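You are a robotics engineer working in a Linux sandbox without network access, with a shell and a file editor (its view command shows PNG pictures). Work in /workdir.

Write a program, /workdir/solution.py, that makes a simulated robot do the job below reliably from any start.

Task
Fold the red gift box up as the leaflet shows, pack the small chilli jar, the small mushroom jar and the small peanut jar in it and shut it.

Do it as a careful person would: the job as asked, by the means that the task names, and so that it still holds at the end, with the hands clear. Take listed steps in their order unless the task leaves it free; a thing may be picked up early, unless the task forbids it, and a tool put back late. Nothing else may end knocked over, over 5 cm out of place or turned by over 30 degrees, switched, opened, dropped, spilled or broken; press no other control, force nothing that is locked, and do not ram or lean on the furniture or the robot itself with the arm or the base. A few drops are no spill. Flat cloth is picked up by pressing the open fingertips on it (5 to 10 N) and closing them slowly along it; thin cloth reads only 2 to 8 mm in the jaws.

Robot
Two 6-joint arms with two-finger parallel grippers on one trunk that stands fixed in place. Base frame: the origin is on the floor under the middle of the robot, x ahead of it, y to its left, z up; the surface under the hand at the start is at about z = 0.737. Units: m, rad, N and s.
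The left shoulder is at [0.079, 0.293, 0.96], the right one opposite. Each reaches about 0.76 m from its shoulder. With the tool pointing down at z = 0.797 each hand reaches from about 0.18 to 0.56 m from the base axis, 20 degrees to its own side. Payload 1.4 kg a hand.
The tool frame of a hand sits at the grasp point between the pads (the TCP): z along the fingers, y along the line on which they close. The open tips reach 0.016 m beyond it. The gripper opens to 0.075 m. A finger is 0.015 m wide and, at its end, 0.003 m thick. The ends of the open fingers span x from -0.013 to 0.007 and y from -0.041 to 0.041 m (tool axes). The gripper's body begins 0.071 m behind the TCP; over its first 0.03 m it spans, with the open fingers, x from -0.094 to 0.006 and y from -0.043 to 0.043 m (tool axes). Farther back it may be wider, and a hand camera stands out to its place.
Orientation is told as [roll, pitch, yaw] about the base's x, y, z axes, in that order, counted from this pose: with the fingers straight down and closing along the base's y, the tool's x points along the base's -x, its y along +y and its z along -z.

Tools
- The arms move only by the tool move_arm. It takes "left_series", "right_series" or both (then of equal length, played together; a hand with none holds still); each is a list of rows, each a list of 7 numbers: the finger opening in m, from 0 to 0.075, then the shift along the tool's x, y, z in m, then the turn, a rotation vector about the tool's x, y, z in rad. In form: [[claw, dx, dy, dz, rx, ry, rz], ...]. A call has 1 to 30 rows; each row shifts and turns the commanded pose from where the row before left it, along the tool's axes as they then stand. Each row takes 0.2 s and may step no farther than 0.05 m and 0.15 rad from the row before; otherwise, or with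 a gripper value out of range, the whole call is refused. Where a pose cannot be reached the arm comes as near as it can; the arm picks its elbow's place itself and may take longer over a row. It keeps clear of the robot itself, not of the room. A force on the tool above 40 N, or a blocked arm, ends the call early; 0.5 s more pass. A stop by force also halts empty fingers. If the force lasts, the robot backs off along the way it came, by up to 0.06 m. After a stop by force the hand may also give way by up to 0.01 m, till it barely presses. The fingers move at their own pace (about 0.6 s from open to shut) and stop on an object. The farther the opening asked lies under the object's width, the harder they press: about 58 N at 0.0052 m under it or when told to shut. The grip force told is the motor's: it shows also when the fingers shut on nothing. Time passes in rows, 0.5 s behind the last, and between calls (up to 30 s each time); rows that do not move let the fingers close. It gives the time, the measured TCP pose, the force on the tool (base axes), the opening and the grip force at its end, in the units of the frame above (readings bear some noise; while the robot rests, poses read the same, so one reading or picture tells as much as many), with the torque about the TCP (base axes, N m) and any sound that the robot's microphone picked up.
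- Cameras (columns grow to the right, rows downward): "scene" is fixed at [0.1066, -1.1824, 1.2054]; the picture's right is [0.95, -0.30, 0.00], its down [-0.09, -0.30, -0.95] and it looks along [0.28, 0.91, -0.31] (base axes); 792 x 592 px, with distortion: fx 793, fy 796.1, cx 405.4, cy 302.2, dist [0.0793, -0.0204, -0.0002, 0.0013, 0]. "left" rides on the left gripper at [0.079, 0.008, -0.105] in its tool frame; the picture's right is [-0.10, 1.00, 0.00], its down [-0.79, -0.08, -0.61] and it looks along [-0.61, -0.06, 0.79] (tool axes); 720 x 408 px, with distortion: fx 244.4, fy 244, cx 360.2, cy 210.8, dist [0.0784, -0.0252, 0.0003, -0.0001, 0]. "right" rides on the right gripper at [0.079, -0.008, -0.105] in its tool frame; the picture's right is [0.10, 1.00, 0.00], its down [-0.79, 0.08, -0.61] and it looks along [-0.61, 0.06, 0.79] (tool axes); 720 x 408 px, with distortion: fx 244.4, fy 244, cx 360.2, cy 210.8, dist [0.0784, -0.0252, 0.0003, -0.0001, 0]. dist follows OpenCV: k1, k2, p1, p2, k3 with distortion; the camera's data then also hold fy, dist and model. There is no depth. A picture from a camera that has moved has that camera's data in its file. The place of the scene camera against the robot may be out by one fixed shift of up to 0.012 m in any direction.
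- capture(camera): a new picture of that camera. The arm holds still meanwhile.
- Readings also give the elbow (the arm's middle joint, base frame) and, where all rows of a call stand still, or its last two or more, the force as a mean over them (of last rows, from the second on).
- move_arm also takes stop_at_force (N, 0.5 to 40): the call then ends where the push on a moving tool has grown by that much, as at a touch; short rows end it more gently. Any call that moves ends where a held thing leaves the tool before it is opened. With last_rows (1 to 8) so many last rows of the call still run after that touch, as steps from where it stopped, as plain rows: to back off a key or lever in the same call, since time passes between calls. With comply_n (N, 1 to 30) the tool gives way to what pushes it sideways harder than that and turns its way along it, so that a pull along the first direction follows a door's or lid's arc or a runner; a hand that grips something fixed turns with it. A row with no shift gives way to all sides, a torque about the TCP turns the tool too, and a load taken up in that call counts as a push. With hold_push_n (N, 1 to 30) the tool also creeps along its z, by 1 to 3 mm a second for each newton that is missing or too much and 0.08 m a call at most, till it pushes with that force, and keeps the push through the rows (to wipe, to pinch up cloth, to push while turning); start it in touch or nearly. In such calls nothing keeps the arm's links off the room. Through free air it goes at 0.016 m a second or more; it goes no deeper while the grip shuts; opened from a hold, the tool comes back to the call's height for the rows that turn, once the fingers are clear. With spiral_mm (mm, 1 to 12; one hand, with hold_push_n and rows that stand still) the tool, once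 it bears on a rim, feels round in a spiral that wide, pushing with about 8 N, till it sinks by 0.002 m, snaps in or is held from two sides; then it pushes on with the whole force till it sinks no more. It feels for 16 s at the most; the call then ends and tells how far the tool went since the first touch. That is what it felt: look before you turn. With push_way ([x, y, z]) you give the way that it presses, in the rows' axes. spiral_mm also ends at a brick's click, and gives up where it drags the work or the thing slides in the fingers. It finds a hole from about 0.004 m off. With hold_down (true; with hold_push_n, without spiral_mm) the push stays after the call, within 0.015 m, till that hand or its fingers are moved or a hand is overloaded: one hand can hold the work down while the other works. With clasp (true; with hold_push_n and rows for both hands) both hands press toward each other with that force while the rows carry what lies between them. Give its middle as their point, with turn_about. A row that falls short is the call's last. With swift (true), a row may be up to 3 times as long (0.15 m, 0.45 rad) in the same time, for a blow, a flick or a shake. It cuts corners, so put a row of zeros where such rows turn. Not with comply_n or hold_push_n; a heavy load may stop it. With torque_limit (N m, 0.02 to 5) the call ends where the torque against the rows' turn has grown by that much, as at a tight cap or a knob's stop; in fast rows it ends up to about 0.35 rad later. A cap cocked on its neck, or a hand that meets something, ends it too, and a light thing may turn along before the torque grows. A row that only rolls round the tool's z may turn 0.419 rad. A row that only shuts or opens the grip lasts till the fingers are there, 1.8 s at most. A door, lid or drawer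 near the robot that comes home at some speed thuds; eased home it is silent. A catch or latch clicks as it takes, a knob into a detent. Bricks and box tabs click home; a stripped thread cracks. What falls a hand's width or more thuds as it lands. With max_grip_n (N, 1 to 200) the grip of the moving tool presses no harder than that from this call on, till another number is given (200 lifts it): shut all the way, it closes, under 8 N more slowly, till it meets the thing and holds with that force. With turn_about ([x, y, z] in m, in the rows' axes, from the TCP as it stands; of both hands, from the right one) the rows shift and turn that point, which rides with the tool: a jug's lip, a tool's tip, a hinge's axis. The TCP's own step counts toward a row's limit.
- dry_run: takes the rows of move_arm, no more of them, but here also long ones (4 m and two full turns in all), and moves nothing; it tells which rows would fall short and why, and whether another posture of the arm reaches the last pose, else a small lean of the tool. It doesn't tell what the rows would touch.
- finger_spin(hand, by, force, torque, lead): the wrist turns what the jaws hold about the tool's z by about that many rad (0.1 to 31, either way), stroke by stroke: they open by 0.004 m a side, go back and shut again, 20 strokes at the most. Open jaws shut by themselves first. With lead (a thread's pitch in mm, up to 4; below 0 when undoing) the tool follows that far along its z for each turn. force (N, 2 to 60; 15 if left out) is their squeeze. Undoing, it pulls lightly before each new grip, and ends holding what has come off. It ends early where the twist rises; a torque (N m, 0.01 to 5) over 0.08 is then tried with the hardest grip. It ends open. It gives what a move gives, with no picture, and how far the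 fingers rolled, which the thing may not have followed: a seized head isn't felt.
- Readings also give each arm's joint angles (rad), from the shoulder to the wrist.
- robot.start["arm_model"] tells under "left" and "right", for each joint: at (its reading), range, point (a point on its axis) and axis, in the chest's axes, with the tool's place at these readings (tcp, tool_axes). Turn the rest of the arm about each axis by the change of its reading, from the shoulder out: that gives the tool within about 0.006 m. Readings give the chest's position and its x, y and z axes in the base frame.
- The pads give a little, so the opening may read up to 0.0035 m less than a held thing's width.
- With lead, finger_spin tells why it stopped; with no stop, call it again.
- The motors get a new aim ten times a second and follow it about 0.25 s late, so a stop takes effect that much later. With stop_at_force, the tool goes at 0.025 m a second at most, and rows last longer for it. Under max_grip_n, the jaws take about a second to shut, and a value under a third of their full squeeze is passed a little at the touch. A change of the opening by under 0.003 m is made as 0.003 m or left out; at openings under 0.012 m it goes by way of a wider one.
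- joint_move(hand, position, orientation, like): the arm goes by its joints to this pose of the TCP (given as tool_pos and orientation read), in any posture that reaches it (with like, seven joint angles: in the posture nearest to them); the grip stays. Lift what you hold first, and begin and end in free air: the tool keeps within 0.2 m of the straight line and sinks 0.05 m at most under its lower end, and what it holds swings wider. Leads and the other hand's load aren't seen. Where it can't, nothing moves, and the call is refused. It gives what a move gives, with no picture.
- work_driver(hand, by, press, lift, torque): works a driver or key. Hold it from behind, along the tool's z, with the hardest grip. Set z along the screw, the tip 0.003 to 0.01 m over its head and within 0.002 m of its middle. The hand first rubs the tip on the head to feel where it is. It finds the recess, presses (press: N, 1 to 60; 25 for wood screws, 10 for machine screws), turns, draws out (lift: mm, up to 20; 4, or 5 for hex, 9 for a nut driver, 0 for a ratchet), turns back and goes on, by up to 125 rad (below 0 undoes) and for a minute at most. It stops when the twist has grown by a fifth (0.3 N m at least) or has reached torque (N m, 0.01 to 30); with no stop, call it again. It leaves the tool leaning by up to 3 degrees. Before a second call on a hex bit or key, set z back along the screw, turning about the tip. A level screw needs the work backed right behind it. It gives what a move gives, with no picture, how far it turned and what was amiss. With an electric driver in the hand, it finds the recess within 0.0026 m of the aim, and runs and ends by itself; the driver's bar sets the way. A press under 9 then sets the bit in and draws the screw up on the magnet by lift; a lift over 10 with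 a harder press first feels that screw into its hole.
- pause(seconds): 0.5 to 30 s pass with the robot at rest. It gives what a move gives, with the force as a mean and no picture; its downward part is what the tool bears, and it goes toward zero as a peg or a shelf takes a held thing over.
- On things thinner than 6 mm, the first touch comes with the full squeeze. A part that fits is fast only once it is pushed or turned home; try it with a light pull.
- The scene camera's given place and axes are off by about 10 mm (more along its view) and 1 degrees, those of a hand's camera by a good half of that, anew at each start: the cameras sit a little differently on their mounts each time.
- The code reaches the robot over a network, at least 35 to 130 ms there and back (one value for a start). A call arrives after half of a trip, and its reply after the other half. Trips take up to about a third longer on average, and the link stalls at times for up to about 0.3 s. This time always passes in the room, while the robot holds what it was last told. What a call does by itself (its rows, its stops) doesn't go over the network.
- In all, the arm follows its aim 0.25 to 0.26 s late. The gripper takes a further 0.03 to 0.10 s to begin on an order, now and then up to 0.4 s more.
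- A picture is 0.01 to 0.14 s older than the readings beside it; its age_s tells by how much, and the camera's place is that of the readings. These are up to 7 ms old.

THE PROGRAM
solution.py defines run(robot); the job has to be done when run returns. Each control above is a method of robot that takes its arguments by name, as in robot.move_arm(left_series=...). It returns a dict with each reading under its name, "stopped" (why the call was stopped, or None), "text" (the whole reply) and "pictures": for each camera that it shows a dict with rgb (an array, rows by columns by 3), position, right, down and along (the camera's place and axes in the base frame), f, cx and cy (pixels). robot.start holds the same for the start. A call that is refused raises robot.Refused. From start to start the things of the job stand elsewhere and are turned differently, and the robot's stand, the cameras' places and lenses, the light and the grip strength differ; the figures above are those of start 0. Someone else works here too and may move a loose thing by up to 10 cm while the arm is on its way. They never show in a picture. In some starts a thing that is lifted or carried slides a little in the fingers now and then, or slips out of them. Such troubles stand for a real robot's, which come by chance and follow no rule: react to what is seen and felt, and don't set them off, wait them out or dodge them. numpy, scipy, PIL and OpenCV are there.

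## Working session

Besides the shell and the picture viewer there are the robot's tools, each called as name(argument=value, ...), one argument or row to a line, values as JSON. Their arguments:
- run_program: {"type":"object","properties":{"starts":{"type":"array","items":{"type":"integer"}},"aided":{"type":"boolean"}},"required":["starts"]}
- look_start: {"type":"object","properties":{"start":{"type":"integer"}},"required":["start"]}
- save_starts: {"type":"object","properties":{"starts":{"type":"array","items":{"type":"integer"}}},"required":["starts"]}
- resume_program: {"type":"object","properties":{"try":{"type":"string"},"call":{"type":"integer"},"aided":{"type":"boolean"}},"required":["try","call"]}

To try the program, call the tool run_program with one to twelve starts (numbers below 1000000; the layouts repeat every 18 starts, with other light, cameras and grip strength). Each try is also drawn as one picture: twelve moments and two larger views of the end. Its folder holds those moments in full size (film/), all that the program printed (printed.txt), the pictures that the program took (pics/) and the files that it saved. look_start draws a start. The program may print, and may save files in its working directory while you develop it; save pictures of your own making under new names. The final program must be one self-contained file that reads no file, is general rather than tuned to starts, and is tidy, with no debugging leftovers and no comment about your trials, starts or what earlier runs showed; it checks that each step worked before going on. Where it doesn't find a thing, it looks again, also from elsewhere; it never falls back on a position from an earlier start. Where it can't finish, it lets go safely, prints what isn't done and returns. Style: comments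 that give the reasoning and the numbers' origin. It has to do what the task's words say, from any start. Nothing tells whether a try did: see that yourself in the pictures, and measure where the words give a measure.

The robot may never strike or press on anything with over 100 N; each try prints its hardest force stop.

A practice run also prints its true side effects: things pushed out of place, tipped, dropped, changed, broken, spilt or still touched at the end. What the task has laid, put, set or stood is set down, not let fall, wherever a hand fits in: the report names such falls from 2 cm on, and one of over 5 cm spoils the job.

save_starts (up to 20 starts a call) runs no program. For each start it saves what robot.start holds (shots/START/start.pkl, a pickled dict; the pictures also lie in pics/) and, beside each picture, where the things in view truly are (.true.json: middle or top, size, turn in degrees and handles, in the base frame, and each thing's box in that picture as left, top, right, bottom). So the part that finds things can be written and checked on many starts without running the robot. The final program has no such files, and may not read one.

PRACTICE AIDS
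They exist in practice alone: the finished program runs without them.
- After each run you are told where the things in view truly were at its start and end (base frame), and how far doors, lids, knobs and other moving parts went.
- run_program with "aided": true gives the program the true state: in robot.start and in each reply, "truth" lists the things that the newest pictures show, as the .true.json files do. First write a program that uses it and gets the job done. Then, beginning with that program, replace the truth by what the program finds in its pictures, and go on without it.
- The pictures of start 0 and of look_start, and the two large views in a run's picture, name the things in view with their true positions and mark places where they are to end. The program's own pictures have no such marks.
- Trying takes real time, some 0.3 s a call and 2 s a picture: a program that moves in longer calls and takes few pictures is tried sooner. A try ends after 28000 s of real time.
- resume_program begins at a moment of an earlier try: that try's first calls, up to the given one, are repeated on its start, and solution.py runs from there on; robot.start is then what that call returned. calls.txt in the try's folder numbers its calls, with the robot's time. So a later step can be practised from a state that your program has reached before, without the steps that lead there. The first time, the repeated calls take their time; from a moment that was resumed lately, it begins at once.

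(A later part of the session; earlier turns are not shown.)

```bash
cd /workdir && cat src/d_track.py src/e_bench.py src/f_jars.py
```

```text
from d_see import *
# ------------------------------------------------------------------------------------------
# Seeing the half-folded box: its model is drawn into the pictures and changed till it fits
# ------------------------------------------------------------------------------------------

SHAPES = [FLOOR] + [panel.corners for panel in PANELS.values()]
SLABS = [np.array([(x, y, z) for z in (0, CARD) for x, y in shape]) for shape in SHAPES]
STARTS = np.cumsum([0] + [len(slab) for slab in SLABS])


def solid(box):
    """The corners of the floor and of all panels in the room, and each one's normal."""
    frames = box.frames()
    corners = np.vstack([slab @ axes.T + shift for slab, (axes, shift) in zip(SLABS, frames.values())])
    return box.world(corners), np.array([axes[:, 2] for axes, _ in frames.values()]) @ box.axes.T


class Evidence:
    """What a picture says about where card and its edges are."""

    def __init__(self, view):
        self.view = view
        lens = np.array([[view.focal[0], 0, view.middle[0]], [0, view.focal[1], view.middle[1]], Z])
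        colours = cv2.undistort(view.colours, lens, np.array(view.distortion))
        red, green, blue = cv2.split(colours)
        rich = (red - np.minimum(green, blue)) / (red + 0.08)  # also on the lid's yellow print
        # 1 on card, -1 on the table, 0 on the robot, which is dark and may hide either.
        self.card = np.clip((rich - 0.42) / 0.12, -1, 1)
        self.card *= np.where(self.card > 0, np.clip(red / 0.1 - 1, 0, 1), np.clip(red / 0.1 - 3.5, 0, 1))
        slopes = np.array([[cv2.Sobel(image, cv2.CV_32F, 1 - i, i) / 8 for i in (0, 1)]
                           for image in (np.log(red + 0.15), rich)])
        slopes = np.hypot(*slopes)
        size = np.hypot(*slopes)
        # An edge counts in full from 3 % a pixel on; one that the picture lacks counts against.
        sharp = slopes * size / (cv2.dilate(size, np.ones((5, 5))) ** 2 + 0.03 ** 2)
        self.edges = (sharp - 0.2) * cv2.dilate(np.maximum(self.card, 0), np.ones((5, 5)))

    def draw(self, corners, normals, labels):
        centre, axes = self.view.camera
        own = (corners - centre) @ axes
        pixels = own[:, :2] / np.maximum(own[:, 2:], 10) * self.view.focal + self.view.middle
        pixels = np.round(pixels * 16).astype(np.int32)
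        # A panel can hide another only if it stands out before that one's plane, and that one
        # reaches behind its own.
        levels = (corners[STARTS[:-1]] * normals).sum(1) + CARD / 2
        heights = (corners @ normals.T - levels) * np.sign(normals @ centre - levels)
        hides = ((np.maximum.reduceat(heights, STARTS[:-1]) > 2.5)
                 & (np.minimum.reduceat(heights, STARTS[:-1]) < -2.5).T)
        image, left = np.zeros(self.card.shape, np.uint8), np.ones(len(SLABS))
        for _ in SLABS:
            i = np.argmin(hides @ left - 99 * left)
            left[i] = 0
            cv2.fillConvexPoly(image, cv2.convexHull(pixels[STARTS[i]:STARTS[i + 1]]), labels[i], shift=4)
        return image

    def support(self, image):
        x, y, wide, high = cv2.boundingRect(image)
        part = slice(max(y - 1, 0), y + high + 2), slice(max(x - 1, 0), x + wide + 2)
        image, (across, down) = image[part], (edges[part] for edges in self.edges)

        def total(values, where):
            return cv2.mean(values, where.view(np.uint8))[0] * np.count_nonzero(where)
        return (total(self.card[part], image > 0) + EDGE * total(across[:, 1:], image[:, 1:] != image[:, :-1])
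                + EDGE * total(down[1:], image[1:] != image[:-1]))


EDGE = 4


def fit_box(views, box, loose=(), wide=False):
    """Moves `box` and bends its creases till it fits the pictures. The creases in `loose` are
    tried at all angles, those that are folded near theirs; with `wide` it is sought all round.

    Returns the share of the model that lies on card."""
    pictures = [Evidence(view) for view in views]
    names = [name for name in PANELS if (name in loose or box.angles[name]) and name not in box.locked]
    labels = [1] + [i + 2 if {name, PANELS[name].parent} & {*names, *box.locked, 'lid'} else 1
                    for i, name in enumerate(PANELS)]
    expected = np.r_[box.origin[:2], box.yaw, [box.angles[name] for name in names]]

    def drawings(values):
        box.origin[:2], box.yaw = values[:2], values[2]
        box.angles.update(zip(names, values[3:]))
        shape = solid(box)
        return [(picture, picture.draw(*shape, labels)) for picture in pictures]

    def rated(values):
        # What the pictures leave open stays as it was expected.
        support = sum(picture.support(image) for picture, image in drawings(values))
        return support - 8 * np.sqrt(np.abs(values - expected)[3:] + 1).sum(), values.tolist()

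    def best_of(changes):
        return max([best] + [rated(best[1] + change) for change in changes])

    ways = dict(zip(['x', 'y', 'yaw'] + names, np.eye(len(expected))))
    best = rated(expected)
    if wide:
        best = best_of(x * ways['x'] + y * ways['y'] + yaw * ways['yaw'] for yaw in range(-36, 37, 12)
                       for x in range(-125, 126, 25) for y in range(-125, 126, 25))
    moves = [ways['x'] / 2, ways['y'] / 2, ways['yaw'] / 4] + [ways[name] for name in names]
    moves += [ways[PANELS[name].parent] - 1.5 * ways[name] for name in names
              if PANELS[name].parent in names and PANELS[name].way @ PANELS[PANELS[name].parent].way]
    for size in (16, 8, 4, 2, 1):
        for name in names if size in (16, 4) else ():
            if name in loose:
                best = best_of((angle - ways[name] @ best[1]) * ways[name] for angle in range(-8, 101, 4))
        for _ in range(8):
            before = best[0]
            for move in moves:
                best = best_of((size * move, -size * move))
            if best[0] < before + 10:
                break
    votes = np.concatenate([picture.card[image > 0] for picture, image in drawings(best[1])])
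    return (votes > 0.5).sum() / ((np.abs(votes) > 0.5).sum() + 100)


# ------------------------------------------------------------------------------------------
# Seeing the jars
# ------------------------------------------------------------------------------------------

JAR_RADIUS, JAR_HEIGHT = 23.0, 39.0
LID_COLOURS = {  # of the colours that View has set off against the table's
    'chilli': lambda r, g, b: (r - g > 0.4 * r) & (r > 0.4),
    'mushroom': lambda r, g, b: g - r > 0.1 * g + 0.04,
    'peanut': lambda r, g, b: (g - b > 0.25 * g + 0.03) & (g > 0.68 * r) & (r > 0.6),
}


def ground(low, high, z, cell):
    xs, ys = np.arange(low[0], high[0], cell), np.arange(low[1], high[1], cell)
    return np.stack(np.broadcast_arrays(xs[:, None], ys[None], z), -1)


def find_jar(views, name, table, low=(120, -760), high=(860, 620), cell=3.0):
    """The middle of a jar's foot, or None. Seen from above at its own height, the lid is a disc
    of its colour with none of it round about, and at the same place in every picture."""
    points = ground(low, high, table + JAR_HEIGHT - 4, cell)
    steps = np.arange(-(36 // cell), 36 // cell + 1) * cell
    distance = np.hypot(steps[:, None], steps)
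    rings = [np.clip((wide - np.abs(distance - radius)) / 3, 0, 1) for radius, wide in ((17, 7), (30, 6))]
    total, weights = np.zeros((2, *points.shape[:2]))
    for view in views:
        pixels, within = view.project(points)
        colours = cv2.remap(view.colours, pixels.astype(np.float32), None, cv2.INTER_LINEAR)
        lid = LID_COLOURS[name](*cv2.split(colours)) & within
        clear = lid | within & (colours.max(-1) > 0.45)
        inner, outer = (cv2.filter2D(1.0 * lid, -1, ring / ring.sum()) for ring in rings)
        seen, seen_round = (cv2.filter2D(1.0 * clear, -1, ring / ring.sum()) for ring in rings)
        weight = (seen * seen_round) ** 2 * (300 / np.linalg.norm(points - view.camera[0], axis=-1)) ** 2
        total += weight * (inner - outer)
        weights += weight
    score = total / (weights + 0.1)
    if score.max() < 0.5:
        return None
    top = points[np.unravel_index(score.argmax(), score.shape)]
    share = np.maximum(score - score.max() + 0.1, 0) * (np.linalg.norm(points - top, axis=-1) < 15)
    find_jar.score = score.max()
    return vec(*(points * share[..., None]).sum((0, 1))[:2] / share.sum(), table)


def is_bare(views, place):
    """Whether some picture shows nothing but plain table for 40 mm round a place."""
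    points = ground(place - 40, place + 41, place[2], 4.0)
    for view in views:
        pixels, within = view.project(points)
        colours = cv2.remap(view.colours, pixels.astype(np.float32), None, cv2.INTER_LINEAR)
        steps = [np.abs(np.diff(np.log(colours.mean(-1) + 0.01), axis=i)).max() for i in (0, 1)]
        if within.all() and colours.min() > 0.5 and np.ptp(colours, axis=-1).max() < 0.2 and max(steps) < 0.08:
            return True
    return False
from d_track import *
# ------------------------------------------------------------------------------------------
# Moves and looks that all steps share. Poses are written for the right hand; the left one
# takes their mirror image.
# ------------------------------------------------------------------------------------------

ROOM = Box(0, 0, TABLE_GUESS, 0)
REST = (330, -230, 195), hand(0, 35, 5)  # clear of the upright lid, with all of the box in view
OVERVIEWS = [((330, -270, 190), hand(3)), ((400, -290, 190), hand(30))]
# The arms' errors show only in unlike postures: first high ones, then ones as low as the work.
HIGH_VIEWS = [((340, -130, 170), hand(5)), ((340, -150, 130), hand(0, 45)),
              ((330, -165, 130), hand(15, 0, 80))]
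LOW_VIEWS = [((290, -170, 60), hand(0, 20, 85)), ((340, -110, 60), hand(25)),
             ((470, -150, 50), hand(0, 5)), ((420, -130, 70), hand(0, 60)), REST]


class Bench(Rig):
    def __init__(self, robot):
        super().__init__(robot)
        self.box = None
        self.rounds = []

    def note(self, *a, **k):
        pass

    def other(self, arm):
        return self.left if arm is self.right else self.right

    def look(self, *arms):
        return [View(self.robot.capture(camera=arm.name)['pictures'][arm.name], arm)
                for arm in arms or self.arms]

    def take_pose(self, pose, *arms):
        self.fly({arm: ROOM.aim(*pose, OPEN, mirror=arm.side > 0) for arm in arms or self.arms})

    def rest(self, *arms):
        self.take_pose(REST, *arms)

    def survey(self, poses):
        """Finds the flat blank, the table's height and the arms' errors; returns the pictures."""
        for _ in range(3):
            views = []
            for pose in poses:
                self.take_pose(pose)
                views += self.look()
            sights = [(view, sight_blank(view, self.box or search_blank(view, TABLE_GUESS)))
                      for view in views]
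            sights = [(view, sight) for view, sight in sights if sight]
            if all(sum(view.arm is arm for view, _ in sights) > 1 for arm in self.arms):
                self.box, misfit = calibrate(self.arms, self.rounds + [sights])
                self.note('survey %d %.1f' % (len(sights), misfit), True)
                if misfit < 5:  # else the blank was moved between two pictures
                    self.rounds.append(sights)
                    for view in views:
                        view.camera = view.camera_with(view.arm.errors)
                    return views
            self.box = None
        raise Failed('the flat box was not found')

    def track(self, expected=(), *arms):
        """Looks where the box is now. `expected` names the creases that were just worked, and the
        angles that they should have. Returns how far the box was from where it was thought."""
        box, before = self.box, self.box.origin.copy()
        box.angles.update(expected)
        views = self.look(*arms)
        for wide in (False, True):
            fitted = deepcopy(box)
            if fit_box(views, fitted, dict(expected), wide) > 0.93:
                vars(box).update(vars(fitted))
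                return np.linalg.norm(box.origin - before)
        raise Failed('the box does not look as it should')

    def hop(self, aims, height=110):
        """Takes the hands up, over the box's walls and down to their aims."""
        def raised(aim):
            return aim.moved(max(self.box.origin[2] + height - aim.at[2], 0) * Z)
        low = {arm: raised(arm.aim) for arm in aims if raised(arm.aim).at[2] > arm.aim.at[2]}
        if low:
            self.fly(low, True)
        self.fly({arm: raised(aim) for arm, aim in aims.items()})
        self.fly(aims, True)

    def bear_on(self, aims, force, height=50):
        """Presses fingertips down. They touch first: a press in the air would throw them aside."""
        self.fly({arm: aim.backed(height) for arm, aim in aims.items()})
        self.move({arm: aim.moved(3 * Z) for arm, aim in aims.items()})
        self.move({arm: [replace(aim, press=-3 * Z), replace(aim, press=-force * Z)]
                   for arm, aim in aims.items()})

    def slack(self, arm):
        """The aim at which the hand stays where it is and no longer presses."""
        arm.trim = np.zeros(6)
        return replace(arm.aim, at=arm.where(), press=None, load=np.zeros(3))

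    def let_up(self, *arms, height=50):
        here = {arm: self.slack(arm) for arm in arms}
        self.move({arm: [aim, aim.moved(8 * Z), aim.moved(8 * Z).backed(height)]
                   for arm, aim in here.items()})

    def pinch(self, *arms):
        """Shuts the fingers on card, which then reads 2 mm."""
        self.move({arm: replace(arm.aim, grip=0) for arm in arms}, wait=3)
        self.note('pinch ' + ' '.join('%.1f' % arm.width for arm in arms))
        if not all(1.0 < arm.width < 5.0 for arm in arms):
            raise Failed('the fingers missed the card')

    def slide(self, x, spot=(-20, -195), within=10):
        """Drags the blank under the fingertips of both hands till it lies square before the
        robot, its middle at `x`."""
        box = self.box
        goal = Box(x, 0, box.origin[2], 0)
        for _ in range(5):
            way = goal.origin - box.origin
            if np.abs(way).max() < within and abs(box.yaw) < 3:
                return
            count = int(max(np.linalg.norm(way) / 25, abs(box.yaw) / 8)) + 2
            places = [Box(*(box.origin + share * way), box.yaw * (1 - share))
                      for share in np.linspace(0, 1, count)]
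            paths = {arm: self.drag_path(arm, places, spot) for arm in self.arms}
            self.fly({arm: path[0].backed(70, grip=OPEN) for arm, path in paths.items()})
            if not box.angles['back wall'] and self.track() > 8:
                continue
            # The fingers hold on the card with a friction of 0.7, the card on the table with 0.4.
            self.bear_on({arm: path[0] for arm, path in paths.items()}, 8, 55)
            self.follow({arm: [replace(aim, press=-8 * Z) for aim in path[1:]]
                         for arm, path in paths.items()}, step=15)
            self.settle(*self.arms, within=3)
            box.origin, box.yaw = goal.origin.copy(), 0.0
            self.note('slid')
            self.let_up(*self.arms)
            self.rest()
            self.track()
        raise Failed('the blank does not slide')

    def drag_path(self, arm, places, spot):
        """Aims for pressing on the blank in all these places, as upright as the arm can."""
        for pitch, yaw in product((0, 10, 20, 30, 40), (0, 30, 60, 90)):
            path = [place.aim((*spot, CARD), hand(pitch, yaw=yaw), mirror=arm.side > 0)
                    for place in places]
            if arm.reaches(path[0].backed(70), path[0], path[-1], path[-1].backed(60)):
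                return path
        raise Failed('the blank is out of reach')

    def back_off(self):
        """Lets go of whatever the hands hold and takes them clear."""
        for arm in self.arms:
            arm.forget_aim()
        self.aim_anew()
        self.move({arm: replace(arm.aim, grip=min(arm.width + 20, OPEN)) for arm in self.arms},
                  wait=3, max_grip_n=200)
        for arm in self.arms:
            if arm.aim.at[2] < TABLE_GUESS + 170 or abs(arm.aim.at[1]) < 180:
                ways = [arm.aim.backed(distance) for distance in (90, 60, 30)]
                self.move({arm: next((aim for aim in ways if arm.reaches(aim)), ways[-1])})
        self.rest()
from e_bench import *
# ------------------------------------------------------------------------------------------
# The jars
# ------------------------------------------------------------------------------------------

JAR_GRASP = vec(-3, 0, 0)  # the point of the tool that goes to the jar's axis, 27 mm up
# Places clear of the blank and of the hands that fold it, on the left or mirrored on the right.
PARKING = [(612, 275), (612, 188), (540, 335), (470, 405), (385, 405), (540, 420), (430, 480)]
LOW_PARTS = [(0, 42, 10), (0, -42, 10), (-20, 45, -5), (-20, -45, -5), CAMERA]  # of the open hand


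def in_the_way(jar):
    """Whether the blank or a hand comes by there at less than a jar's height."""
    return any(jar[0] < x and abs(jar[1]) < y for x, y in ((500, 385), (600, 315), (900, 175)))


class Packer(Bench):
    def __init__(self, robot):
        super().__init__(robot)
        self.jars = dict.fromkeys(LID_COLOURS)  # the places of those that are not yet packed
        self.overview = []

    def seek_jars(self, views=()):
        """Finds the jars, if need be from more and more places."""
        table = self.box.origin[2]
        poses = OVERVIEWS + [((330, -420, 190), hand(10, yaw=-30)), ((420, -260, 190), hand(35, 25))]
        self.overview = list(views)
        while True:
            found = {name: find_jar(self.overview, name, table) for name in self.jars}
            if all(place is not None for place in found.values()) and len(self.overview) > 3:
                self.jars = found
                return
            if not poses:
                raise Failed('a jar was not found')
            self.take_pose(poses.pop(0))
            self.overview += self.look()

    def jar_aim(self, arm, name, place, pitch):
        """How the hand can hold a jar that stands at `place`, or None."""
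        way = place - arm.points[0]
        others = [jar for other, jar in self.jars.items() if other != name]
        for swing in (0, 20, -20, 40, -40, 60, -60, 80, -80):
            yaw = np.degrees(np.arctan2(way[1], way[0])) + swing
            aim = Aim(place + 27 * Z, hand(pitch, yaw=yaw), OPEN, JAR_GRASP)
            parts = np.vstack([aim.backed(distance).world(LOW_PARTS) for distance in (0, 25)])
            on_box = self.box.locked and inside(FLOOR, self.box.own(parts)[:, :2], 50).any()
            room = min([np.linalg.norm(parts - jar - 25 * Z, axis=1).min() for jar in others] + [99])
            if room > 42 and not on_box and arm.reaches(aim, aim.backed(60)):
                return aim
        return None

    def pick(self, arm, name, pitch):
        """Takes a jar; returns how far above its foot the hand holds it."""
        table = self.box.origin[2]
        for _ in range(3):
            expected = self.jars[name]
            self.hop({arm: self.jar_aim(arm, name, expected, pitch).backed(60)}, 90)
            # Someone may have moved it while the hand was on its way.
            place = find_jar(self.look(arm), name, table, expected - 150, expected + 150, 1.5)
            aim = place is not None and self.jar_aim(arm, name, place, pitch)
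            if not aim:
                break
            self.jars[name] = place
            self.note('jar seen')
            if np.linalg.norm(place - expected) < 12 and np.allclose(aim.axes, arm.aim.axes, atol=0.1):
                self.follow({arm: [aim.backed(35), aim]})
                self.settle(arm, within=2.5, tries=2)
                self.move({arm: replace(aim, grip=0)}, wait=3)
                self.note('jar %.1f' % arm.width)
                self.check_hold(arm)
                return arm.where()[2] - table
        raise Failed(f'the {name} jar is no longer where it was')

    def check_hold(self, arm):
        if not 35 < arm.width < 52:
            raise Failed('the hand has no jar')

    def lifted(self, arm, aim, height):
        """Raised, and drawn in a little, since the arm reaches less far higher up."""
        return aim.moved(height * Z - 0.4 * height * unit((aim.at - arm.points[0]) * (1, 1, 0))
                         * (np.linalg.norm((aim.at - arm.points[0])[:2]) > 420))

    def set_down(self, arm, goal):
        self.check_hold(arm)
        self.follow({arm: [goal.moved(35 * Z), goal.moved(8 * Z)]})
        self.move({arm: [goal, replace(goal, press=-3 * Z)]}, 4)
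        self.note('jar down')
        self.check_hold(arm)
        goal = self.slack(arm)
        self.move({arm: goal})
        self.move({arm: replace(goal, grip=arm.width + 10)}, wait=2)

    def park(self, name):
        """Moves a jar to the nearest free place that is out of the way."""
        jar = self.jars[name]
        arm = self.left if jar[1] > -60 else self.right
        places = [vec(x, arm.side * y, jar[2]) for x, y in PARKING]
        places = [place for place in sorted(places, key=lambda place: np.linalg.norm(place - jar))
                  if all(np.linalg.norm(place - self.jars[other]) > 78 for other in self.jars if other != name)
                  and (np.linalg.norm(place - jar) < 80 or is_bare(self.overview, place))]
        for place, pitch in product(places, (30, 40, 50, 15)):
            goal = self.jar_aim(arm, name, place, pitch)
            if goal and self.jar_aim(arm, name, jar, pitch):
                goal = goal.moved((self.pick(arm, name, pitch) - 27) * Z, grip=0)
                self.move({arm: self.lifted(arm, arm.aim, 62)})
                self.fly({arm: self.lifted(arm, goal, 62)}, True)
                self.set_down(arm, goal)
                self.move({arm: arm.aim.backed(70, grip=OPEN)})
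                self.jars[name] = place
                return
        raise Failed(f'the {name} jar cannot be moved out of the way')

    def clear_table(self):
        self.park(min((name for name in self.jars if in_the_way(self.jars[name])),
                      key=lambda name: self.jars[name][0]))

    def pack(self):
        """Two jars go to the back corners and one to the front, 15 mm or more from one another,
        the walls, the wings and the flap. The hand leans so that it passes between the front
        wall and the upright lid."""
        box = self.box
        spot, pitch, side = [((-16, 0), 33, 1), ((22, 48), 45, 1), ((22, -48), 45, -1)][len(self.jars) - 1]
        name = max(self.jars, key=lambda name: side * self.jars[name][1])
        arm = self.left if self.jars[name][1] > -60 else self.right
        if not self.jar_aim(arm, name, self.jars[name], pitch):
            self.park(name)
        goal = box.aim((*spot, CARD + self.pick(arm, name, pitch)), hand(pitch), 0, JAR_GRASP)
        up = self.lifted(arm, arm.aim, 62)
        # The way leads round the lid's wing, to a gate beside the box.
        gate = box.aim((-15, arm.side * 225, 112), hand(pitch), 0, JAR_GRASP)
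        behind = [gate.moved(box.axes @ (110, arm.side * 25, -20))] * int(box.own(up.at)[0] > 110)
        self.move({arm: up})
        self.fly({arm: behind + [gate, goal.moved(80 * Z - 10 * X)]}, True)
        self.settle(arm, within=3, tries=2)
        self.set_down(arm, goal)
        del self.jars[name]
        self.move({arm: [arm.aim.moved(65 * Z - 10 * X), replace(gate, grip=OPEN)]})
        self.rest()
        self.track()
```

```bash
cd /workdir && cat src/g_tray.py
```

```text
from f_jars import *
# ------------------------------------------------------------------------------------------
# Folding the tray. A crease that was bent to a degrees springs back to 0.57 (a - 14), so each
# panel is bent well past where it is to stay.
# ------------------------------------------------------------------------------------------


def sprung_back(degrees):
    return 0.57 * (degrees - 14)


class Folder(Packer):
    def pry(self, arm, name, spot, axes, angle, force):
        """Bends a panel up from the table far enough that it keeps a gap for a finger.

        No finger gets under flat card. But a pad that is pressed against the cut edge, toward the
        crease, takes it along by friction, as long as it moves slowly."""
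        box, panel, mirror = self.box, PANELS[name], arm.side > 0
        length = vec(*spot, 0) @ panel.way - panel.crease
        expected = swapped({name: sprung_back(min(angle, 50))}, mirror)

        def at(degrees, out=0, up=0, push=0, down=0):
            way = panel.way * cos(degrees) + Z * sin(degrees)
            lift = (Z * cos(degrees) - panel.way * sin(degrees)) * panel.moment / length + 1.5 * Z
            return box.aim(foot + (length + out) * way + up * Z, axes, 60, finger(-1, 60),
                           lift * min(1, degrees / 12),
                           -push * way - down * Z if push or down else None, mirror)

        def gapes():
            return swapped(box.angles, mirror)[name] > 0.6 * sprung_back(min(angle, 50))

        for push in (force, force + 1.5, force + 3):
            if gapes():
                return
            foot = vec(*spot, 0) - length * panel.way
            self.fly({arm: at(0, 6, 35)})
            self.move({arm: at(0, 5, 5)})
            self.settle(arm)
            self.move({arm: at(0, 4, 0, down=3)})
            self.note('down')
            arm.trim = np.zeros(6)
            self.move({arm: at(0, -2, push=push, down=3)}, wait=1)
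            self.note('push')
            foot += box.own(arm.where()) * (1, -arm.side, 1) - vec(*spot, 0)
            for part in (np.arange(0, 8, 1.0), np.arange(8, 20, 2.0), np.linspace(20, angle, 6)):
                self.move({arm: [at(degrees, push=push) for degrees in part]}, step=3.5)
                self.note('pry %d' % part[-1])
            self.move({arm: [at(angle / 2, push=push / 2), replace(at(angle / 2, 12), load=np.zeros(3)),
                             replace(at(angle / 2, 25, 40), load=np.zeros(3))]})
            self.rest(arm)
            self.track(expected, arm)
        if not gapes():
            raise Failed('a panel does not come up from the table')

    def raise_back(self):
        """A finger goes under the lid by way of its wing, and swings it up with the back wall."""
        box, arm = self.box, self.right
        self.slide(self.flat_x, (20, -135), 12)
        self.bear_on({self.left: box.aim((190, 65, CARD), hand(12, -5, -20), 50)}, 22)
        self.pry(arm, 'right lid wing', (200, -148), hand(0, 8), 40, 6)
        self.let_up(self.left)
        self.bear_on({self.left: box.aim((-28, 80, CARD), hand(0, -35, -90), 50)}, 25)

        def low(x, y, z=4.5):
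            return box.aim((x, y, z), hand(0, 66), OPEN, finger(-1, OPEN))
        self.fly({arm: low(175, -165, 60)})
        self.move({arm: low(175, -158, 5)})
        self.settle(arm)
        self.follow({arm: [low(175, -143), low(172, -128), low(168, -113), low(163, -100, 6)]})
        self.note('under')

        def at(wall, y=-85, gap=0):
            return against(box, 'back wall', (153.5, y), {'back wall': wall},
                           hand(0, 68, 0.6 * wall), OPEN, -1, gap, load=0 if gap else 2.3)
        self.follow({arm: [at(wall) for wall in (10, 25, 42, 60, 75, 88)]})
        self.note('back')
        arm.trim = np.zeros(6)
        self.move({arm: [at(65, gap=3), at(38, gap=10), at(38, -170, gap=15)]})
        self.let_up(self.left, height=10)
        self.rest()
        self.track({'back wall': 38, 'lid': 1})

    def flip_back(self):
        """Pushes the back wall over to its stop at 137 degrees, by the lid."""
        box, arm = self.box, self.right
        self.slide(370)
        self.bear_on({self.left: box.aim((0, 210, CARD), hand(0, -35, -90), OPEN)}, 28, 30)

        def at(wall, lean, radius, y=-75, gap=0):
            load = 0 if gap else np.clip((wall - 40) / 50, 0, 1) * 200 / radius
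            folds = {'back wall': wall, 'lid': load * (radius - 65) / 13}
            return against(box, 'lid', (61.5 + radius, y), folds,
                           hand(np.clip(52 - wall / 2, 0, 30), lean), gap=gap, load=load)
        now = box.angles['back wall']
        self.fly({arm: at(now, 72, 130, -180, 25)})
        self.move({arm: at(now, 72, 130, gap=25)})
        for pose in ((now + 5, 74, 130), (max(62, now + 12), 74, 124), (85, 70, 118), (105, 65, 114),
                     (122, 60, 110), (137, 55, 105)):
            self.follow({arm: [at(*pose)]})
            self.note('back %d' % pose[0])
        self.settle(arm, within=2)
        self.note('set')
        arm.trim = np.zeros(6)
        self.move({arm: [at(110, 60, 105, gap=1), at(80, 70, 105, gap=1), at(62, 72, 105, gap=12),
                         at(62, 72, 105, -180, 12)]}, 20)
        self.let_up(self.left, height=30)
        self.rest()
        self.track({'back wall': 65, 'lid': 1})

    def raise_front(self):
        """The right hand lifts the front wall by its ear; the left takes it over and bends it."""
        box, arm = self.box, self.right
        self.slide(420, within=12)

        def at(wall, ear, back=0, grip=0):
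            folds = {'front wall': wall, 'right front ear': ear}
            own, shift = box.folded('right front ear', folds)
            return box.aim(own @ vec(-96, -131, 1.5) + shift, own @ hand(0, 90, 0, back / 4 - 20),
                           grip, TIP + back * Z, folds=folds)
        self.bear_on({self.left: box.aim((-15, 55, CARD), hand(0, -40, -90), 65)}, 30, 30)
        self.pry(arm, 'right front ear', (-82, -157.8), hand(0, 9, -2.5), 60, 5)
        now = box.angles['front wall']
        self.fly({arm: at(now, 38, 50, 30).moved(30 * Z)})
        self.follow({arm: [at(now, 38, 50, 30), at(now, 35, 34, 30), at(now, 35, 1, 30)]})
        self.pinch(arm)
        self.let_up(self.left)
        self.rest(self.left)
        for wall, ear in ((10, 45), (34, 48), (58, 48)):
            self.follow({arm: [at(max(wall, now), ear)]})
            self.note('lift %d' % wall)
        self.settle(arm)
        box.angles['right front ear'] = 48
        self.track({'front wall': 58}, self.left)
        self.flip_front()

    def flip_front(self):
        """Pinches the front wall, draws the box nearer by it and bends it to its stop."""
        box, arm = self.box, self.left

        def at(wall, back=0, grip=0):
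            own, shift = box.folded('front wall', {'front wall': wall})
            return box.aim(own @ vec(-103, -88, 1.5) + shift, own @ hand(0, 90, 180, -36), grip,
                           TIP + back * Z, mirror=True, folds={'front wall': wall})
        now = max(box.angles['front wall'], 55)
        self.hop({arm: at(now, 70, 40)})
        self.follow({arm: [at(now, 35, 40), at(now, 0, 40)]})
        self.pinch(arm)
        if self.right.grip == 0:
            self.move({self.right: replace(self.right.aim, grip=30)}, wait=2)
            self.move({self.right: self.right.aim.backed(38, folds={})})
            self.note('alone')
            self.fly({self.right: self.right.aim.moved(vec(0, -60, 60))}, True)
            self.rest(self.right)
        box.origin[:2], box.yaw = (360, 0), 0.0
        for wall in (80, 100, 120, 137):
            self.follow({arm: [at(wall)]})
            self.note('front %d' % wall)
        self.settle(arm)
        self.note('set')
        arm.trim = np.zeros(6)
        self.follow({arm: [at(105), at(70)]})
        self.settle(arm)
        self.move({arm: at(70, 0, 30)}, wait=2)
        self.move({arm: [at(70, 70, 30), at(70, 70, 30).moved(30 * Z)]})
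        self.rest()
        self.track({'front wall': 68, 'right front ear': 25})

    def fold_ears(self, arm):
        """Sweeps one side's ears round till they lie flat on their walls."""
        box, mirror = self.box, arm.side > 0
        hold = box.aim((0, 165, CARD), hand(0, -35, -90), OPEN, mirror=mirror)
        self.hop({self.other(arm): hold.backed(30)})
        self.bear_on({self.other(arm): hold}, 28, 30)

        def at(end, ear, gap=0, out=44):
            # The wall yields to the finger: inward at first, outward at last.
            give = 0 if gap > 5 else np.interp(ear, (90, 150), (8, -6))
            folds = {f'right {end} ear': ear, end + ' wall': box.angles[end + ' wall'] + give}
            poses = (((60, 60, 51, 48), (22, 22, 78, 95), (0, -33, -42, -45)) if end == 'back' else
                     ((51, 51, 51, 45), (90, 90, 90, 90), (0, 0, 0, 10)))
            axes = hand(0, *(np.interp(ear, (0, 90, 125, 175), values) for values in poses))
            return against(box, f'right {end} ear', (87 if end == 'back' else -87, -99.8 - out), folds,
                           axes, gap=gap, load=0 if gap else 1.4, mirror=mirror)
        for end in ('front', 'back'):
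            now = box.angles[f'{arm.name} {end} ear']
            if now > EAR_IN:
                continue
            self.hop({arm: at(end, now, 22, 72)}, 100)
            self.move({arm: at(end, now, 22)})
            for ear in (30, 60, 90, 120, 150, 176):
                if ear > now:
                    self.follow({arm: [at(end, ear)]}, 3)
                    self.note('ear %d' % ear)
            arm.trim = np.zeros(6)
            self.move({arm: [at(end, 150, 1), at(end, 120, 1), at(end, 95, 3), at(end, 78, 15)]}, 20)
        self.move({arm: arm.aim.backed(60)})
        self.let_up(self.other(arm), height=40)
        self.rest()
        self.track({f'{arm.name} {end} ear': 89 for end in ('front', 'back')})

    def draw_back(self):
        """The right hand pinches the back ear and stands the back wall up by it."""
        box, arm = self.box, self.right

        def at(wall, back=0, grip=0):
            folds = {'back wall': wall, 'right back ear': 90}
            own, shift = box.folded('right back ear', folds)
            return box.aim(own @ vec(100, -130, 1.5) + shift, hand(wall - 40), grip, TIP + back * Z,
                           folds=folds)
        now = box.angles['back wall']
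        self.hop({arm: at(now, 45, 35)})
        self.follow({arm: [at(now, 20, 35), at(now, 0, 35)]})
        self.settle(arm)
        self.pinch(arm)
        self.follow({arm: [at((now + 85) / 2), at(85)]})
        self.settle(arm)
        self.note('drawn')
        self.track({'back wall': 85}, self.left)

    def draw_front(self):
        """The left hand's body drags the front wall up by its ear; its fingers then clamp both
        ears of that side, which holds both walls and, pressed down, the box."""
        box, arm = self.box, self.left

        def at(wall, up=0, press=None):
            folds = {'front wall': wall, 'right front ear': 90}
            own, shift = box.folded('right front ear', folds)
            return box.aim(own @ vec(-122.7, -128, 1.5) + shift + up * Z, hand(47), 30, PALM,
                           press=press, mirror=True, folds=folds)
        now = box.angles['front wall']
        self.hop({arm: at(now, 65)}, 150)
        self.follow({arm: [at(now, 30), at(now, 6), at(now, -1)]})
        self.move({arm: [at(now, press=-force * Z) for force in (2, 4, 10)]})
        self.note('drawn')
        self.follow({arm: [at(wall, press=-10 * Z) for wall in (80, 97)]}, 1.5)
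        self.note('drawn')
        # The wall stops at 92 degrees, where it would jam the inner wall; 88 is right.
        back = self.slack(arm).moved(-6.5 * box.axes[:, 0], press=box.axes @ (-2.5, 0, -10))
        self.move({arm: back})
        self.settle(arm, most=3, tries=2)
        self.pinch(arm)
        self.move({self.right: replace(self.right.aim, grip=35)}, wait=2)
        self.move({arm: replace(self.slack(arm), press=-18 * Z),
                   self.right: self.right.aim.backed(55, folds={})})
        self.rest(self.right)
        self.track({'front wall': 88, 'back wall': 85}, self.right)

    def raise_side(self, arm):
        box, mirror = self.box, arm.side > 0
        self.pry(arm, 'right wall top', (-38, -238.7), hand(0, 9, -2.5), 68, 4)

        def at(outer, top, out, lean, grip=0):
            folds = {'right outer wall': outer, 'right wall top': top, 'right inner wall': 8}
            return against(box, 'right inner wall', (5, -175.1 - out), folds,
                           about(X, lean) @ hand(outer * 0.4), grip, 1, 0, 1.3, mirror)
        low = box.aim((5, -250, 6), hand(0, 52), mirror=mirror)
        self.fly({arm: low.moved(50 * Z)})
        self.move({arm: low})
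        for aim in (at(0, 0, 42, 52), at(15, 24, 44, 50), at(40, 25, 46, 42), at(65, 25, 46, 30, 50),
                    at(86, 27, 46, 22, 55)):
            self.follow({arm: [aim]}, 3)
            self.note('raise')

    def roll_side(self, arm):
        """One finger rolls the inner wall over the ears while the other backs the outer wall.
        Toward the end the hand leans inward, so that the inner finger rises as it closes and
        keeps the tabs from jamming on the floor."""
        box = self.box

        def at(top, inner, lean, load, out=50):
            folds = {'right outer wall': 90, 'right wall top': top, 'right inner wall': inner}
            own, shift = box.folded('right inner wall', folds)
            _, y, z = own @ vec(0, -175.1 - out, 0) + shift - (0, -104.8, 67)
            grip = min(y / cos(lean) if lean > 0 else y * cos(lean) + z * sin(lean), 58)
            return against(box, 'right inner wall', (5, -175.1 - out), folds, about(X, lean) @ hand(35),
                           max(grip, 55 * (inner < 15)), 1, 0, load, arm.side > 0)
        for aim in (at(60, 10, 20, 2, 48), at(88, 12, 18, 2, 48), at(92, 35, 8, 1), at(94, 52, -6, 0),
                    at(94, 64, -14, 0)):
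            self.follow({arm: [aim]}, 2)
            self.note('roll %.1f %.1f' % (aim.grip, arm.width))
        self.move({arm: [at(90, 73, -14, 1), at(85, 82, -14, 1), at(80, 90, -14, 1), at(76, 98, -13, 1),
                         at(74, 102, -11, 1), at(72, 106, -9, 0)]}, 4, wait=1)
        self.note('roll %.1f' % arm.width)

    def seat_side(self, arm):
        """A light grip keeps the tabs over their slots while the hand's body presses them home."""
        box, mirror = self.box, arm.side > 0
        arm.trim = np.zeros(6)
        self.move({arm: box.aim((-35, -99.8, 74), hand(43), 0, PALM, mirror=mirror)}, 4, wait=4,
                  max_grip_n=6)
        self.note('seat shut %.1f' % arm.width)
        for force in (12, 23):
            self.move({arm: box.aim((-35, -99.8, 65), hand(47), 0, PALM, press=-force * Z, mirror=mirror)},
                      wait=1)
            self.note('seat %.1f' % arm.width)
        self.move({arm: replace(arm.aim, press=-15 * Z)}, wait=1, max_grip_n=200)

    def fold_side(self, arm):
        """Folds one side wall while the other hand holds; then this hand holds and that one rests."""
        box, other = self.box, self.other(arm)
        self.raise_side(arm)
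        self.heard = ''
        self.roll_side(arm)
        self.seat_side(arm)
        if 'click' not in self.heard:
            raise Failed(f'the tabs of the {arm.name} wall did not click home')
        for part in ('outer wall', 'wall top', 'inner wall', 'front ear', 'back ear'):
            box.angles[f'{arm.name} {part}'] = 90.0
            box.locked.add(f'{arm.name} {part}')
        if f'{other.name} outer wall' in box.locked:
            self.seat_side(other)  # only now are the ears low enough for its last 1 mm
        self.unclamp(other)
        self.track({}, other)

    def unclamp(self, arm):
        self.move({arm: self.slack(arm)})
        self.move({arm: replace(arm.aim, grip=30)}, wait=2)
        self.move({arm: arm.aim.moved(vec(-35, 0, 70))})
        self.rest(arm)

    def right_side(self):
        self.draw_back()
        self.draw_front()
        self.fold_side(self.right)

    def left_side(self):
        self.fold_side(self.left)
        self.unclamp(self.left)
        self.box.angles.update({'front wall': 89.0, 'back wall': 89.0})
        self.box.locked |= {'front wall', 'back wall'}
        self.track()


EAR_IN = 76
```

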